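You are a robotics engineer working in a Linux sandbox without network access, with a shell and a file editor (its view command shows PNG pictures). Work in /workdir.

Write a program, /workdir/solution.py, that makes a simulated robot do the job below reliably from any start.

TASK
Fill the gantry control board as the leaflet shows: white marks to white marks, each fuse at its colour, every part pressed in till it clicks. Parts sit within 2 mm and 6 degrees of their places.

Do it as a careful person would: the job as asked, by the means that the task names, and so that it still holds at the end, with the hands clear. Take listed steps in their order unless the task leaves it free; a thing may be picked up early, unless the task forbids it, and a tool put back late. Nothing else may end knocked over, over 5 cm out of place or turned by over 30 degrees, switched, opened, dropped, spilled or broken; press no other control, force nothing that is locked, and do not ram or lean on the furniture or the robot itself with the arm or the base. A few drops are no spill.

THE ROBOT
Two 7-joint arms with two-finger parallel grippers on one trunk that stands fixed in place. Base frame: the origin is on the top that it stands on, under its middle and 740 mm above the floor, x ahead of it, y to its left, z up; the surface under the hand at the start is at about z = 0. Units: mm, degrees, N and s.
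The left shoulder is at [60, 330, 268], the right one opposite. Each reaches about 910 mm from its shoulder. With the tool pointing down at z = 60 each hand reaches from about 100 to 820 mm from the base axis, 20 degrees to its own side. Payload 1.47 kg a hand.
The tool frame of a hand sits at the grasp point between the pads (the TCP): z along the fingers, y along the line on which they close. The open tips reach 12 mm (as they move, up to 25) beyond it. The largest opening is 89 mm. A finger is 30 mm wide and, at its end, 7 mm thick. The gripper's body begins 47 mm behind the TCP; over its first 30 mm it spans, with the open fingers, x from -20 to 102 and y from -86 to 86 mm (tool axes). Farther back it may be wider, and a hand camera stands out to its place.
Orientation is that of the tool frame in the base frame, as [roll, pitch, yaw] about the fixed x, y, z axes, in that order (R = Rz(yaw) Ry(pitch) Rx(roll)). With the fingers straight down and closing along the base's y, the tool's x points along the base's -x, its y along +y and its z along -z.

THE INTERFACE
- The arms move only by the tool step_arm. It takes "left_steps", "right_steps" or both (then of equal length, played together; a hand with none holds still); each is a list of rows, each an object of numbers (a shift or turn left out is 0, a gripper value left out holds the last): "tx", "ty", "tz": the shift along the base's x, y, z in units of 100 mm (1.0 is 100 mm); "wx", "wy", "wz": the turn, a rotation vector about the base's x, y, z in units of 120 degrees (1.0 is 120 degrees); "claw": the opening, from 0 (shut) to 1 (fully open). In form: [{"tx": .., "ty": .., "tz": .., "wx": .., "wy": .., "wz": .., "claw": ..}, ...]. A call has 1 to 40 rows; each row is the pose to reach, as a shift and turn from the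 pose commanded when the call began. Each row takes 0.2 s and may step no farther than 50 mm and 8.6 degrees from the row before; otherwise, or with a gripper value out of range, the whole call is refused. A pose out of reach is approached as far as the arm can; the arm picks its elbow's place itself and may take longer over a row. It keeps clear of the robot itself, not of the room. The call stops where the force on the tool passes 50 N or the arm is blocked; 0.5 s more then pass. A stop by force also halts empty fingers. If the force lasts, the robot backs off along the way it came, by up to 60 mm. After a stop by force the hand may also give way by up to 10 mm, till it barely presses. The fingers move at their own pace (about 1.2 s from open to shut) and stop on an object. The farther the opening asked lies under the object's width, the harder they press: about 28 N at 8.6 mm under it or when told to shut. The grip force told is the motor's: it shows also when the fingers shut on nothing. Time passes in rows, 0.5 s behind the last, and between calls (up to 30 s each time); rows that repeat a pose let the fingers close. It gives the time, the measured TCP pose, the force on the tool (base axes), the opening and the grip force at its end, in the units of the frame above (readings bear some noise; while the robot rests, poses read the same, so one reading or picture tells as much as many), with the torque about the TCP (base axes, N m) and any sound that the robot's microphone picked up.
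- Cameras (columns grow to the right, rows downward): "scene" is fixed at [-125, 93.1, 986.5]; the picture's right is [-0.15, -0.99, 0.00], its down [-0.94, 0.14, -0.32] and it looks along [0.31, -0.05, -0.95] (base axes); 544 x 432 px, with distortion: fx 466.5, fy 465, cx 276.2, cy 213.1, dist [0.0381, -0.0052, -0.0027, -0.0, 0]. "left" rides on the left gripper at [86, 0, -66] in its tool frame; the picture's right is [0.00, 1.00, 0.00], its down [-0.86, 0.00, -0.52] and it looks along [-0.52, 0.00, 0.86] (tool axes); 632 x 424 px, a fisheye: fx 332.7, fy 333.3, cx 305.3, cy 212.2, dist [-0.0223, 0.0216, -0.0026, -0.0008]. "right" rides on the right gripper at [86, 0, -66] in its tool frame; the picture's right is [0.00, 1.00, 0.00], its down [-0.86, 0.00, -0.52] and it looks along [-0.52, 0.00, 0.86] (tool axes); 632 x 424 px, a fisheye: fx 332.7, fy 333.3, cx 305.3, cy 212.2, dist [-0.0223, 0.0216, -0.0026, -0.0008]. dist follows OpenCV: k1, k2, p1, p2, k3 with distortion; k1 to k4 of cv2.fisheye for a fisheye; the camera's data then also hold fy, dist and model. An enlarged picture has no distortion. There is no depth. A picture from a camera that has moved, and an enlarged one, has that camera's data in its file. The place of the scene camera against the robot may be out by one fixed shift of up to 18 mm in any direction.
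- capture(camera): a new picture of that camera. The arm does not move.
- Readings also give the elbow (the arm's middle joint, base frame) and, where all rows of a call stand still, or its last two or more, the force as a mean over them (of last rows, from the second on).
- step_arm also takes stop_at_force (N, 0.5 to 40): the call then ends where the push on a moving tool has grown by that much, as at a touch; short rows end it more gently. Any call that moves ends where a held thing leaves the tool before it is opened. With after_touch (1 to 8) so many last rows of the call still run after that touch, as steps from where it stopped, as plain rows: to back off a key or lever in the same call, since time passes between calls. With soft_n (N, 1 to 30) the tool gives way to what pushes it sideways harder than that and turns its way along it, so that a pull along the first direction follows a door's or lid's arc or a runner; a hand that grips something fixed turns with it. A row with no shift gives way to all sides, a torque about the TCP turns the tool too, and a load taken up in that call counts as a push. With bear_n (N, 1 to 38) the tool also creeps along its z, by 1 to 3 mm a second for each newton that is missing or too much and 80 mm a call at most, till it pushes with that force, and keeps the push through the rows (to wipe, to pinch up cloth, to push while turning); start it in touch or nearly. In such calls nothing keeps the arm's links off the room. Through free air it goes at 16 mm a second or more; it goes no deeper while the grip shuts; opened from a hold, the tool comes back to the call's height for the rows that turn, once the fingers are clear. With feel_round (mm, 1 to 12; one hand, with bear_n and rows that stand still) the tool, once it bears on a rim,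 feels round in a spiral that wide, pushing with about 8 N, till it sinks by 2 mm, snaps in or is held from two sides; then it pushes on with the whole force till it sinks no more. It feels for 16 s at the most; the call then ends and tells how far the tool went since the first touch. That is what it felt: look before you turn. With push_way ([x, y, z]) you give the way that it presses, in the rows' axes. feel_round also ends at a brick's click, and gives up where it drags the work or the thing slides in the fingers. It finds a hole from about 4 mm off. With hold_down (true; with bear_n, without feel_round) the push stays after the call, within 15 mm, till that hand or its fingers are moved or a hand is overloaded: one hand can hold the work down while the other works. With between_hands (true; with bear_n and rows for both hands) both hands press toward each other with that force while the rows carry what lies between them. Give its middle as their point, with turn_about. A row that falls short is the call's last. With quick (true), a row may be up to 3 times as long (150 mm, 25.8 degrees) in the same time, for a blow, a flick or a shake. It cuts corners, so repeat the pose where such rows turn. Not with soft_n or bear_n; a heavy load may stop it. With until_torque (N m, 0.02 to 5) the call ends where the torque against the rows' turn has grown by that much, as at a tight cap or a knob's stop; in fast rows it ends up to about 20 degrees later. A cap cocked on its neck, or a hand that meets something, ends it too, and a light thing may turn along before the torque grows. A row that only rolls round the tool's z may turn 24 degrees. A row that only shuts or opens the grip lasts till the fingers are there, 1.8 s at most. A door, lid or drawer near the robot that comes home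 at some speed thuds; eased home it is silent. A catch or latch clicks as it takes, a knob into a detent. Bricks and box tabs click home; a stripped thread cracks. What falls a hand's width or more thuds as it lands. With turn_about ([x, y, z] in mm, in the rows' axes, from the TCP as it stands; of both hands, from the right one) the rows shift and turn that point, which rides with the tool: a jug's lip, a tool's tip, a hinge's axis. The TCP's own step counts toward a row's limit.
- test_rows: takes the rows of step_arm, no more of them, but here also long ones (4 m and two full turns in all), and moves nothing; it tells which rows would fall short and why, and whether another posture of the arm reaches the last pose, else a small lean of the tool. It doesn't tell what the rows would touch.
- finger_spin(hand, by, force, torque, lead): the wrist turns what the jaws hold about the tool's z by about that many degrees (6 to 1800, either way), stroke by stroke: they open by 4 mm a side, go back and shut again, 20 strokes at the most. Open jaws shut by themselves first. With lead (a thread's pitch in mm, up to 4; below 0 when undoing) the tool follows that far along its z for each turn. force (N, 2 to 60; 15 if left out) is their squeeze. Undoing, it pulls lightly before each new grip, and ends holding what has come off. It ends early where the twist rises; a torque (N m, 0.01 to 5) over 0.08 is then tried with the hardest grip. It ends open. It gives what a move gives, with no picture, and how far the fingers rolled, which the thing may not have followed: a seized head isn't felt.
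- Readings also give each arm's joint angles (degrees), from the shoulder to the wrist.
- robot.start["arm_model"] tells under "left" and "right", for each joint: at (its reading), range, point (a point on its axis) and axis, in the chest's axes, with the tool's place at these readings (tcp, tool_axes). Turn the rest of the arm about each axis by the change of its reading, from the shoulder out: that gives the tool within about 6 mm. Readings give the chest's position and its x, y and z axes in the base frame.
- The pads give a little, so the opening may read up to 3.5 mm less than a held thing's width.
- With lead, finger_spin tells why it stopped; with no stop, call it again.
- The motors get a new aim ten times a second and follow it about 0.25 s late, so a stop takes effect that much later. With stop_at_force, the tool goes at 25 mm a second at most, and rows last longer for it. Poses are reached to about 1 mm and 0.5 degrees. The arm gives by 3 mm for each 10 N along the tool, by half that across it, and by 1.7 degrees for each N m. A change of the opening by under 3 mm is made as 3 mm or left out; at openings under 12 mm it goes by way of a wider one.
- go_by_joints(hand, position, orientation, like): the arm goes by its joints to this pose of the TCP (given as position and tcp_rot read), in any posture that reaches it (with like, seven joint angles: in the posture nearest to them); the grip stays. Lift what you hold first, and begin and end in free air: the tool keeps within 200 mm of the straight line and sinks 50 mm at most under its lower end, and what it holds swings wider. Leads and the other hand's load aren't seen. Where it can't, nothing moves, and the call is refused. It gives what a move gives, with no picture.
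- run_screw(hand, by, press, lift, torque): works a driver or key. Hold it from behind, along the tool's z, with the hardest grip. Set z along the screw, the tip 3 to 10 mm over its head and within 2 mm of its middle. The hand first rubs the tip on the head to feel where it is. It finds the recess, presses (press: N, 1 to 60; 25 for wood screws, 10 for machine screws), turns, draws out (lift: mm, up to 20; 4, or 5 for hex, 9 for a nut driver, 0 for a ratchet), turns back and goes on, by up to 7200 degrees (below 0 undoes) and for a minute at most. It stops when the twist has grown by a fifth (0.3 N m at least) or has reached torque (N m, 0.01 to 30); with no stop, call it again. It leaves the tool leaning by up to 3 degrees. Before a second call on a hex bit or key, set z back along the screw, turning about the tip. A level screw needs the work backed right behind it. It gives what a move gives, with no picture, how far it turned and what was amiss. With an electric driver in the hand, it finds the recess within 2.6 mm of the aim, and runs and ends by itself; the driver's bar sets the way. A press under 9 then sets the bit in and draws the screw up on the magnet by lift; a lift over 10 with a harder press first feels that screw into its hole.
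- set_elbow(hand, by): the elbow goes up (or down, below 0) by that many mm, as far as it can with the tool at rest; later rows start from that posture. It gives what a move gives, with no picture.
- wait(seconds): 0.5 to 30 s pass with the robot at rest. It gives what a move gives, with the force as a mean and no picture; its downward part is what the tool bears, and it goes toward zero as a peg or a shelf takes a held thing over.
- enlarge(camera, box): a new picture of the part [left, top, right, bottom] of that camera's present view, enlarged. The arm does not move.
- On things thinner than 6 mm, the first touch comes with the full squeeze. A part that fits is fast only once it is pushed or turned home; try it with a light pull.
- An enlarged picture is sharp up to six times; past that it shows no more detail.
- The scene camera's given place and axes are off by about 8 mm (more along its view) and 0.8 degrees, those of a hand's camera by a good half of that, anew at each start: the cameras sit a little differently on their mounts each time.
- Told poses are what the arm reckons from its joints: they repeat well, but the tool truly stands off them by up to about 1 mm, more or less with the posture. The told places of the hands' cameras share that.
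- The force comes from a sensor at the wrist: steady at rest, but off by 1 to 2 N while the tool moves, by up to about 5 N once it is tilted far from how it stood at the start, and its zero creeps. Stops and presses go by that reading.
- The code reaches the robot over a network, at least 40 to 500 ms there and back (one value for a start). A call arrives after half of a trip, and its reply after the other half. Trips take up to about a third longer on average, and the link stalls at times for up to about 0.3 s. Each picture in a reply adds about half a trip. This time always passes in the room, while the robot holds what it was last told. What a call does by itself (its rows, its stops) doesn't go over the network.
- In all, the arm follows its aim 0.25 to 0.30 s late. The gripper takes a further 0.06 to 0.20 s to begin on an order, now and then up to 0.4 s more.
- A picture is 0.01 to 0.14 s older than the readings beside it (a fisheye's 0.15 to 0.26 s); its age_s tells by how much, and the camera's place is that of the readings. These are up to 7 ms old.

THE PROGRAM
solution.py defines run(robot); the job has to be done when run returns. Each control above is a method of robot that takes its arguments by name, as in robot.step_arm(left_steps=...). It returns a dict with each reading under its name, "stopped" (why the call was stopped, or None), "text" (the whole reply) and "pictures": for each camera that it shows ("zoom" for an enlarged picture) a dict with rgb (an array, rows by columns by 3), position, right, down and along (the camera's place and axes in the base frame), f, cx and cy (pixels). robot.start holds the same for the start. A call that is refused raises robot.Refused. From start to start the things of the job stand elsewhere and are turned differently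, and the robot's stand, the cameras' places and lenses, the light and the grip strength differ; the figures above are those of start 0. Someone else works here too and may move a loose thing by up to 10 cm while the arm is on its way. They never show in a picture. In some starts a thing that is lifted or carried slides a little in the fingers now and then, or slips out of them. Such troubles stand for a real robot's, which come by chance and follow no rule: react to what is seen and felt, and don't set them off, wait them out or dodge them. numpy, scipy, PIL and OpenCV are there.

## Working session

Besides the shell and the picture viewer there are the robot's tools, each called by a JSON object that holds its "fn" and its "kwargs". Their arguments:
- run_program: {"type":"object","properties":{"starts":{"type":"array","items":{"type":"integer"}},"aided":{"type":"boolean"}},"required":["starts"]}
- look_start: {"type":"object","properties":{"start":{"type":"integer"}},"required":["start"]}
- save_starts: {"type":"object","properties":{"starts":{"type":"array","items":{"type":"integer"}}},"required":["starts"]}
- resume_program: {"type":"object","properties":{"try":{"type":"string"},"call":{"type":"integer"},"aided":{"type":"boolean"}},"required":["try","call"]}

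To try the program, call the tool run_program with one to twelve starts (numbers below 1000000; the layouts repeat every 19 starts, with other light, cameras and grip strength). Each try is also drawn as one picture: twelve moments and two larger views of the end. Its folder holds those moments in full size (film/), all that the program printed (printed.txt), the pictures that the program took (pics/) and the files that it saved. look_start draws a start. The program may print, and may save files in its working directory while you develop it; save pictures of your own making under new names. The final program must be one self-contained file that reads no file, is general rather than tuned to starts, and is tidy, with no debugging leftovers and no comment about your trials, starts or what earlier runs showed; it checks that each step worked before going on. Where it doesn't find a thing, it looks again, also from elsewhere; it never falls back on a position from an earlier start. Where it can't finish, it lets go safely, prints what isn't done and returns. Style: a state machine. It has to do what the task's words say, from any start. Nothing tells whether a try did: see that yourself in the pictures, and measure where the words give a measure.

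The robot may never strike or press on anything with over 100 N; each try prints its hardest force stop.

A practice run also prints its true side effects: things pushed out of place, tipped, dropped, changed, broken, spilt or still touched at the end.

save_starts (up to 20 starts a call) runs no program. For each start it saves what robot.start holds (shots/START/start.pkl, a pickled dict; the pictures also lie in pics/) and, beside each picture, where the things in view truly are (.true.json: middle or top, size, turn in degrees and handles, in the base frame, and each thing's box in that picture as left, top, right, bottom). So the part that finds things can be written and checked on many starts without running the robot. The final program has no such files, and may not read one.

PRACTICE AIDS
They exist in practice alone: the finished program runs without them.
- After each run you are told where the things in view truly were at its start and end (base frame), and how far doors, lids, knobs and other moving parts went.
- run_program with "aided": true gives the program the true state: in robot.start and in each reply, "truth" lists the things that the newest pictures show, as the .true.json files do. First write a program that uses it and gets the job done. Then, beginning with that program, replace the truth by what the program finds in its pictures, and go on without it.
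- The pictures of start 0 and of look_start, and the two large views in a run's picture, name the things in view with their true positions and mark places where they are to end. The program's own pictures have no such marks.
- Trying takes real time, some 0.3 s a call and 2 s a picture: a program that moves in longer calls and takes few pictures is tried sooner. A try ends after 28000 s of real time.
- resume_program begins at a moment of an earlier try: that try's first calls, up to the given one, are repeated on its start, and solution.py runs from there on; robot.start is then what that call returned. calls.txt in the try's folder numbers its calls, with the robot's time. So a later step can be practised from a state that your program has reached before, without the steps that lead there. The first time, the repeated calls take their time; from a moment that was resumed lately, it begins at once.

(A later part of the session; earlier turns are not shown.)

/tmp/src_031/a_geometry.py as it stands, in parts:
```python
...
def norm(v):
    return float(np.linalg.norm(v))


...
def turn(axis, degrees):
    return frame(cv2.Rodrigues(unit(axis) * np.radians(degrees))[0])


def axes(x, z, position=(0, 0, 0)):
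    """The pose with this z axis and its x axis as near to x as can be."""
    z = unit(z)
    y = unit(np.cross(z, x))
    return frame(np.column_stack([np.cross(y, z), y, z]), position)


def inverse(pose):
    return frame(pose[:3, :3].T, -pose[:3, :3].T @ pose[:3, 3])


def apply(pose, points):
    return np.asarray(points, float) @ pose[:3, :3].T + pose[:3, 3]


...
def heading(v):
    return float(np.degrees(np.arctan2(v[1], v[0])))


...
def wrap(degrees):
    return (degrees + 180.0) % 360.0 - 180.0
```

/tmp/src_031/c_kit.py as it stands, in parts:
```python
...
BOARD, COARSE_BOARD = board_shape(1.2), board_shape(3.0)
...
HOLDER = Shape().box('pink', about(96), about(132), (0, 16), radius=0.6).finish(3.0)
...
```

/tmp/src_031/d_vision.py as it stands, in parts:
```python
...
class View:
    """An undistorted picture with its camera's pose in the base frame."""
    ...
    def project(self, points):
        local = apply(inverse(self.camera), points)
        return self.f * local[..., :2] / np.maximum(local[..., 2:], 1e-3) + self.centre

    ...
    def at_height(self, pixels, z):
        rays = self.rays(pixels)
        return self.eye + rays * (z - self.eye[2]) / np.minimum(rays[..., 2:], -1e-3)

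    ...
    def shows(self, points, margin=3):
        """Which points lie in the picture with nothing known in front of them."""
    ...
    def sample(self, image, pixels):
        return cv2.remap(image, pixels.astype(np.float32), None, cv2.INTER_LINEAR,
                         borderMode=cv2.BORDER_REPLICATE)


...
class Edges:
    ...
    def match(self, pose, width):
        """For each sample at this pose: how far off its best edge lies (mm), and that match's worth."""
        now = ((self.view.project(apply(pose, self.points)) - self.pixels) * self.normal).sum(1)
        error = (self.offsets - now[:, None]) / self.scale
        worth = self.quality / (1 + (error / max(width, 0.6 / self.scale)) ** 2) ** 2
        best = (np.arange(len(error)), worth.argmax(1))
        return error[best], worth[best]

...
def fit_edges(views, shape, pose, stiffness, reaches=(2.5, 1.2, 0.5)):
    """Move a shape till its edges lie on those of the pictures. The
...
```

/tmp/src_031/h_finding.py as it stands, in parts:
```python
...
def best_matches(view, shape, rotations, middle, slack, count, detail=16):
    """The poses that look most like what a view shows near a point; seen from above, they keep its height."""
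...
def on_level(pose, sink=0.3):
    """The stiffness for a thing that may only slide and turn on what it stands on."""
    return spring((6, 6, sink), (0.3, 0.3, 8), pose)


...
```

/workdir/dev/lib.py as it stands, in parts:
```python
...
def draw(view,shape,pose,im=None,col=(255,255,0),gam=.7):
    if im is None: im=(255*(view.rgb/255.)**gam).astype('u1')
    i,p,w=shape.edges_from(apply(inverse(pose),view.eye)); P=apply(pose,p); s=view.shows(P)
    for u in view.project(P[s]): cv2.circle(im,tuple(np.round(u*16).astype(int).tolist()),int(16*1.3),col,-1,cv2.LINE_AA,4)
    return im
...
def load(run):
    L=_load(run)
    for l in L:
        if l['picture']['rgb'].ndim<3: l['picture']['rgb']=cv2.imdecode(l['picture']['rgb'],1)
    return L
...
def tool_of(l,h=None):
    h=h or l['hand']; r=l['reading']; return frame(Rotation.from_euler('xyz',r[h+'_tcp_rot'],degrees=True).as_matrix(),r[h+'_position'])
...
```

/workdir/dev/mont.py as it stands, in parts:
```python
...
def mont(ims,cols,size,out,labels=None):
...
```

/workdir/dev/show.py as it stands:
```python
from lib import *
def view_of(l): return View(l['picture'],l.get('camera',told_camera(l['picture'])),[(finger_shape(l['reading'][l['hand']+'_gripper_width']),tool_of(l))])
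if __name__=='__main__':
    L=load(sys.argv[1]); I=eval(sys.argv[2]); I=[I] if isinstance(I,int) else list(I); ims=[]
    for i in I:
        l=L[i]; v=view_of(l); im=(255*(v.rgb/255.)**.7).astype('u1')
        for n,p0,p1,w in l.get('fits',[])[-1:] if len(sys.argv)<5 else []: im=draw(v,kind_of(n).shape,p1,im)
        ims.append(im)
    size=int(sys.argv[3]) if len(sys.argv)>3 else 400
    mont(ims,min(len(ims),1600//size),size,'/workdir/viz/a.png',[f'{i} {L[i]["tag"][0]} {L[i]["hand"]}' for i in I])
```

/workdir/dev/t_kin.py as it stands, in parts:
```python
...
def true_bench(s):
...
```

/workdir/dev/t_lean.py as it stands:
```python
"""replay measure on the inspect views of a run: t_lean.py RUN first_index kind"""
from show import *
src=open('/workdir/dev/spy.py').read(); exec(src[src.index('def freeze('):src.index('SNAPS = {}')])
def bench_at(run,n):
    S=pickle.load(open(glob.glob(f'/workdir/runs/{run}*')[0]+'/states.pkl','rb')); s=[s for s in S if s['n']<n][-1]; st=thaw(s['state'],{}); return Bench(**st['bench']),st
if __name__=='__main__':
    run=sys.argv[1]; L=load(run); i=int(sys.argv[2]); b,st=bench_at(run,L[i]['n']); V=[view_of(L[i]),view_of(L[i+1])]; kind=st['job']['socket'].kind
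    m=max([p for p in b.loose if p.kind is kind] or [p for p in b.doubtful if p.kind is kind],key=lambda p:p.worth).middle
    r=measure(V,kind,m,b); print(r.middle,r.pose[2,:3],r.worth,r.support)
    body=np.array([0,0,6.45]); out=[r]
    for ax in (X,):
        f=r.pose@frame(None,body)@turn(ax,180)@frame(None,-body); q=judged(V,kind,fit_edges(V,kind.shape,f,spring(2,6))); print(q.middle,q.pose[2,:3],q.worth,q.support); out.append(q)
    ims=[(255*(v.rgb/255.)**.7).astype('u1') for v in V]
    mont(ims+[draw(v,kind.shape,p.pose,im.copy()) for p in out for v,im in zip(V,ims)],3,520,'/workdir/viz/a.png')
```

View /workdir/viz/a.png

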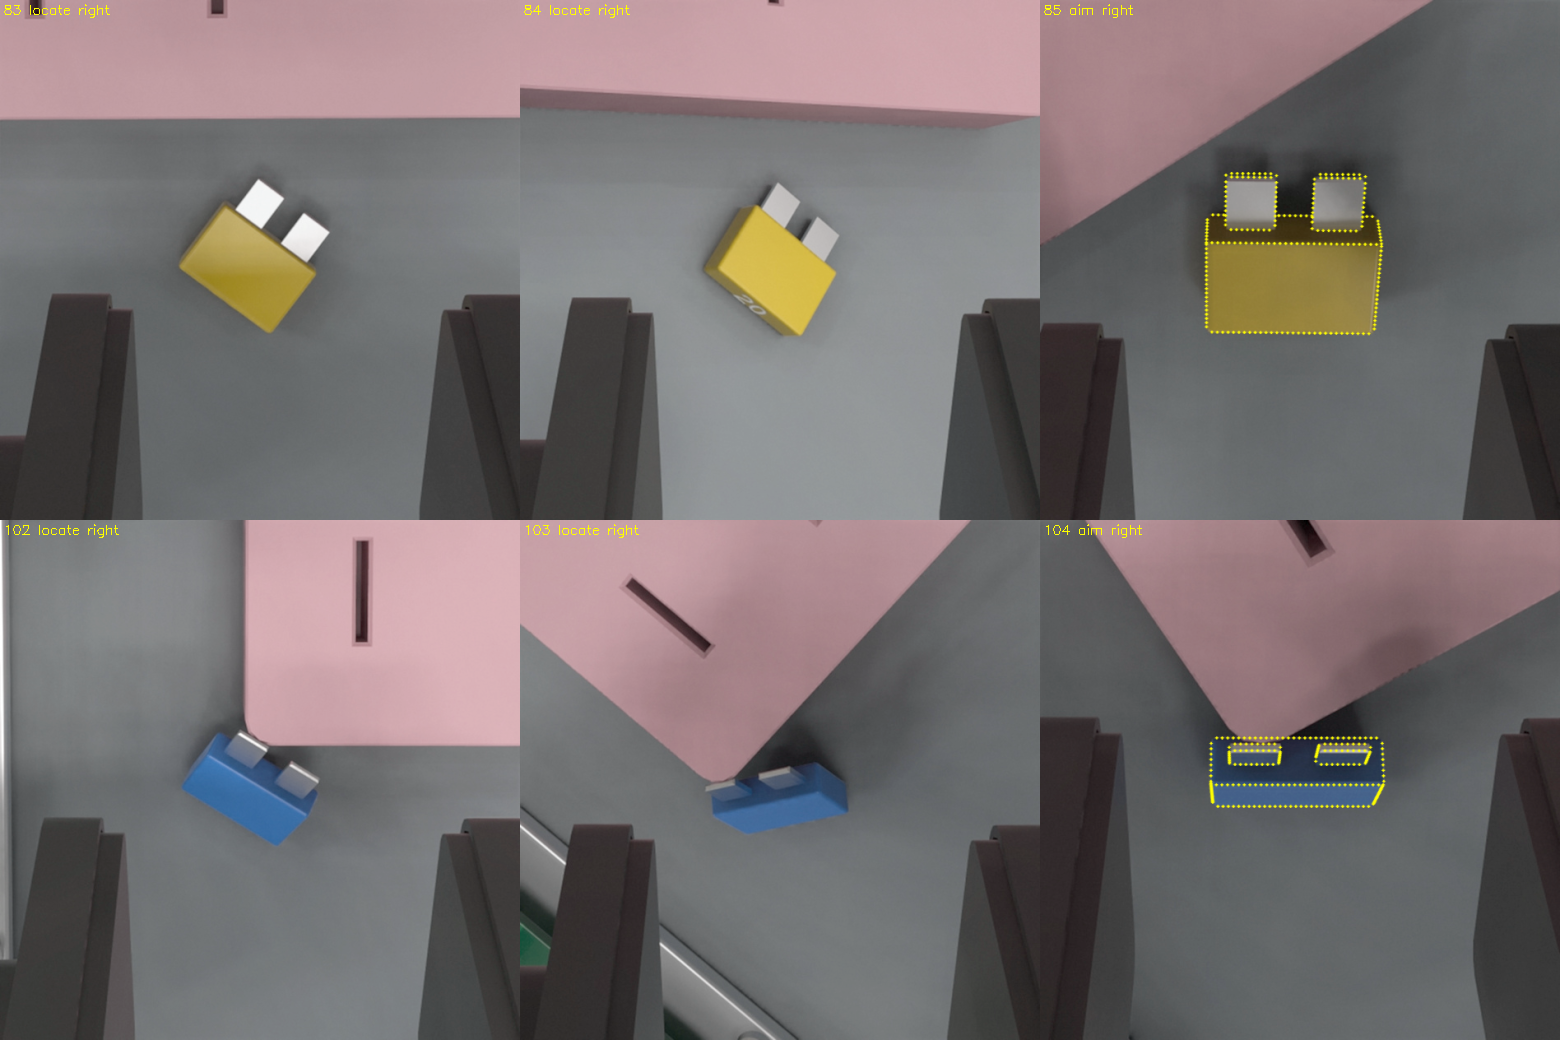

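```bash
cd /workdir/dev; cat > t_x.py <<'E'
from t_lean import *
L=load('031_start56'); V=[view_of(l) for l in L[:12]]
print([(l['tag'][0],l['n']) for l in L[:14]])
shape=COARSE_BOARD; matches=[]
for i,view in enumerate(V):
    middle = view.at_height(view.size / 2, shape.middle[2]); turns = [turn(Z, a) for a in range(0, 360, 10)]
    matches += [(*m, view,i) for m in best_matches(view, shape, turns, middle, 130, 2, shape.span // 9)]
ims=[]
for s, pose, view,i in sorted(matches, key=lambda match: -match[0])[:8]:
    turns = [turn(Z, heading(pose[:3, 0]) + a) for a in range(-10, 11, 2)]
    score, pose = best_matches(view, shape, turns, apply(pose, shape.middle), 20, 1, 40)[0]
    fit = fit_edges([view], shape, pose, on_level(pose, 4), (5, 3, 1.5, 1))
    print(i,round(s,2),round(score,2),round(fit.support,2),view.shows(apply(pose, shape.points)).mean().round(2),pose[:3,3],fit.pose[:3,3],heading(fit.pose[:3,0]))
    ims.append(draw(view,shape,fit.pose))
mont(ims,4,400,'/workdir/viz/a.png')
E
OMP_NUM_THREADS=1 python3 t_x.py
```

```text
[('survey', 6), ('survey', 9), ('survey', 12), ('survey', 15), ('survey', 18), ('survey', 21), ('survey', 25), ('survey', 28), ('survey', 31), ('survey', 34), ('survey', 37), ('survey', 40), ('survey', 46), ('survey', 49)]
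7 0.5 0.35 0.1 0.66 [331.68 142.26  -0.  ] [331.56 144.01  -3.86] 62.38657683779909
7 0.46 0.33 0.09 0.89 [353.15  98.31  -0.  ] [353.51 100.    -0.07] 105.6747949197663
2 0.46 0.32 0.03 0.66 [643.14 522.45  -0.  ] [643.2  517.25  -0.1 ] 96.07662151035957
2 0.43 0.3 0.02 0.87 [588.38 515.42  -0.  ] [587.86 515.91  -1.71] 110.18493865111036
4 0.42 0.32 0.11 0.91 [395.15 134.57  -0.  ] [394.5  134.01  -2.17] 27.49113960621564
3 0.39 0.34 0.13 0.47 [373.03 126.87  -0.  ] [373.85 126.32   1.88] -159.6499942188977
1 0.38 0.3 0.04 0.64 [458.58 519.21  -0.  ] [461.46 519.13  -3.57] 97.55300780689987
1 0.38 0.31 0.04 0.59 [207.62 514.1   -0.  ] [206.59 515.16  -5.52] 152.49886992129228
```

View /workdir/viz/a.png

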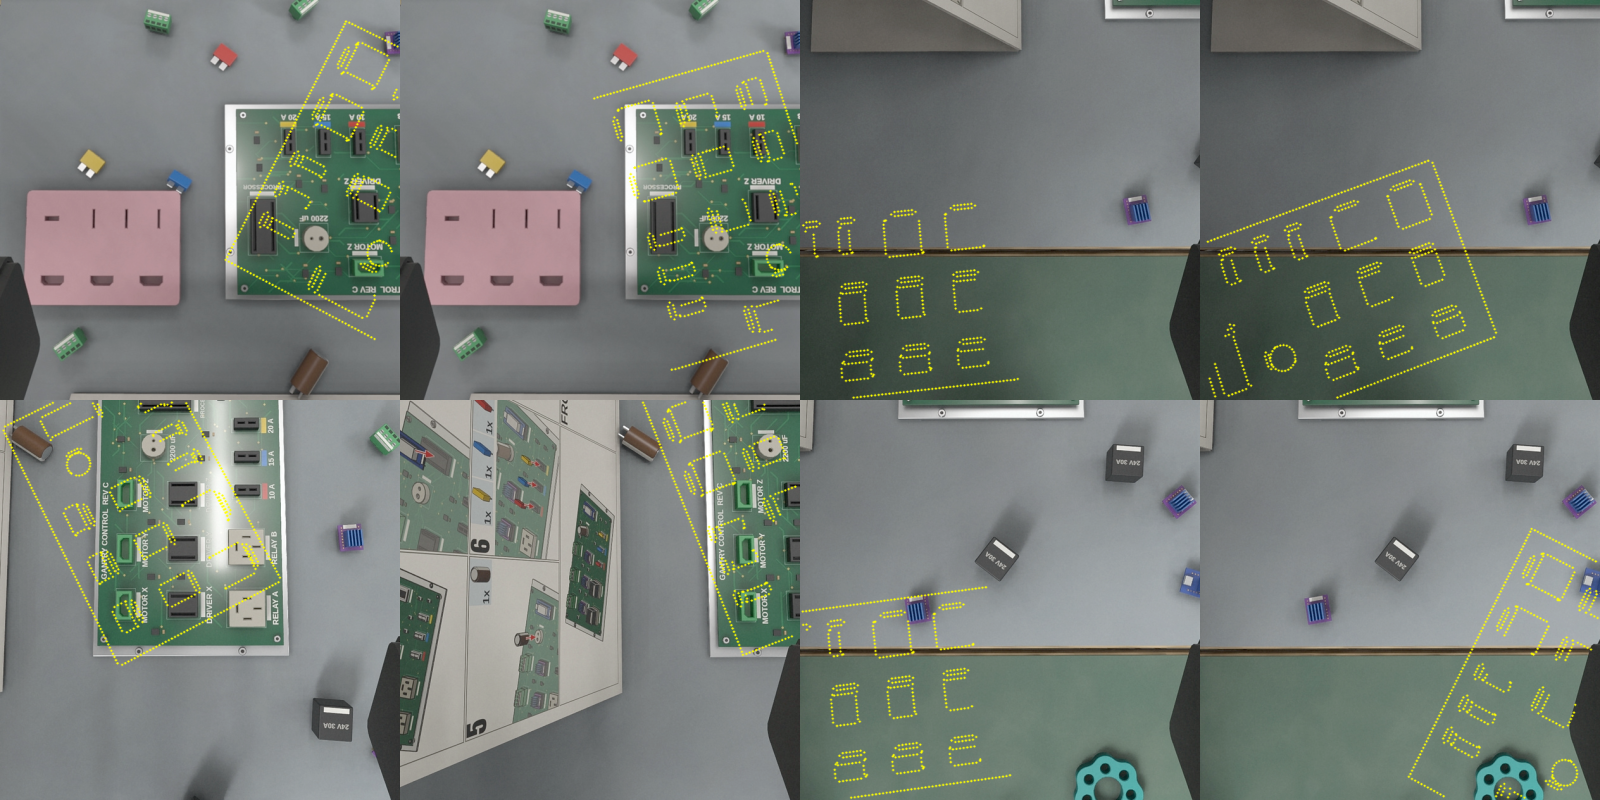

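```bash
cd /workdir/dev; cat > t_mos.py <<'E'
from t_lean import *
from t_kin import true_bench
def mosaic(views, height):
    """One view from far above, put together from the middles of several."""
    cell, size = 2.0, (620, 480)
    camera = axes(-Y, -Z, (340, 100, 1e4 + height))
    whole = View({'rgb': np.zeros((*size[::-1], 3), np.uint8), 'f': 1e4 / cell, 'cx': size[0] / 2, 'cy': size[1] / 2}, camera)
    points = whole.at_height(np.stack(np.meshgrid(*map(np.arange, size)), -1), height)
    total, weights = 0, 1e-9
    for view in views:
        pixels = view.project(points)
        weight = view.shows(points.reshape(-1, 3)).reshape(size[::-1]) * np.exp(-np.linalg.norm(pixels / view.size - 0.5, axis=2) * 12)
        total, weights = total + weight[..., None] * view.sample(view.smooth, pixels), weights + weight[..., None]
    rgb = np.where(weights > 1e-8, total / weights, np.median((total / weights)[weights[..., 0] > 1e-8], axis=0))
    return View({'rgb': rgb.astype(np.uint8), 'f': whole.f, 'cx': size[0] / 2, 'cy': size[1] / 2}, camera)
if __name__=='__main__':
    ims=[]
    for run in eval(sys.argv[1]):
        L=load(run); V=[view_of(l) for l in L[:12] if tool_of(l)[2,3]>230]; bd,lf,ho,_=true_bench(int(run.split('start')[1])); t=time.time(); M=mosaic(V,14); out=[]
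        for shape,true in ((COARSE_BOARD,bd),(HOLDER,ho)):
            ms=[]
            for x,y in itertools.product((200,440),(-200,40,280)):
                ms+=best_matches(M,shape,[turn(Z,a) for a in range(0,360,10)],np.array([x,y,shape.middle[2]]),130,2,shape.span//9)
            ms.sort(key=lambda m:-m[0]); ok=lambda p:norm((p-true)[:2,3])<25 and abs(wrap((1+(shape is HOLDER))*heading((inverse(true)@p)[:3,0])))<16
            out.append(' '.join(('*' if ok(p) else '')+f'{s:.2f}' for s,p in ms[:5]))
        print(run,len(V),' | '.join(out),f'{time.time()-t:.1f}s',flush=True); ims.append(M.rgb)
    mont(ims[:4],2,780,'/workdir/viz/a.png')
E
OMP_NUM_THREADS=1 python3 t_mos.py "['031_start56']+[os.path.basename(r) for r in sorted(glob.glob('/workdir/runs/03[01]*'))]"
```

```text
031_start56 12 *0.46 *0.46 0.44 0.42 0.32 | *0.78 *0.78 *0.78 *0.78 0.48 0.9s
030_start40 12 *0.37 0.35 0.35 0.35 0.32 | *0.72 *0.72 *0.70 *0.70 0.49 0.9s
030_start46 12 *0.74 *0.53 *0.48 0.43 0.42 | *0.80 *0.80 0.57 0.57 0.51 0.8s
030_start47 12 *0.40 0.37 0.35 0.34 0.34 | *0.80 *0.80 *0.76 *0.76 0.46 0.9s
030_start48 12 *0.39 0.34 0.32 0.32 0.30 | *0.82 *0.82 *0.81 *0.81 0.49 0.9s
030_start51 12 *0.46 0.37 0.34 0.33 0.32 | *0.76 *0.76 *0.75 *0.75 0.44 0.8s
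030_start53 12 *0.51 0.36 0.34 0.34 0.34 | *0.76 *0.76 *0.73 *0.73 0.48 0.8s
030_start54 12 *0.55 *0.54 *0.42 *0.42 0.41 | *0.82 *0.82 *0.80 *0.80 0.46 1.0s
030_start55 12 *0.42 0.41 0.41 *0.40 0.32 | *0.83 *0.83 0.50 0.50 0.44 1.0s
031_start38 12 *0.46 *0.36 0.35 0.34 0.33 | *0.74 *0.74 *0.72 *0.72 0.47 1.0s
031_start39 12 *0.77 *0.51 *0.50 0.44 0.42 | *0.83 *0.83 *0.55 *0.55 0.50 1.0s
031_start41 12 0.35 *0.34 0.33 0.32 0.31 | *0.70 *0.70 0.49 0.49 0.47 0.9s
031_start42 12 *0.46 0.38 0.35 0.34 0.34 | *0.71 *0.71 *0.71 *0.71 0.47 0.8s
031_start43 12 *0.46 0.38 0.37 0.35 0.32 | *0.63 *0.63 0.47 0.47 0.44 0.8s
031_start44 12 0.40 *0.39 0.38 0.38 0.36 | *0.73 *0.73 *0.68 *0.68 0.50 0.6s
031_start45 12 *0.45 *0.37 0.35 0.35 0.34 | *0.79 *0.79 0.47 0.47 0.42 0.7s
031_start49 12 *0.45 *0.39 0.38 0.37 0.34 | *0.76 *0.76 0.47 0.47 0.39 0.7s
031_start50 12 *0.63 0.39 0.38 0.34 0.32 | *0.70 *0.70 0.51 0.51 0.43 0.7s
031_start52 12 *0.44 *0.38 0.35 0.34 0.32 | *0.79 *0.79 0.52 0.52 0.43 0.7s
031_start56 12 *0.46 *0.46 0.44 0.42 0.32 | *0.78 *0.78 *0.78 *0.78 0.48 0.7s
031_start65 12 *0.72 *0.70 *0.48 *0.48 0.42 | *0.81 *0.81 0.57 0.57 0.49 0.7s
```

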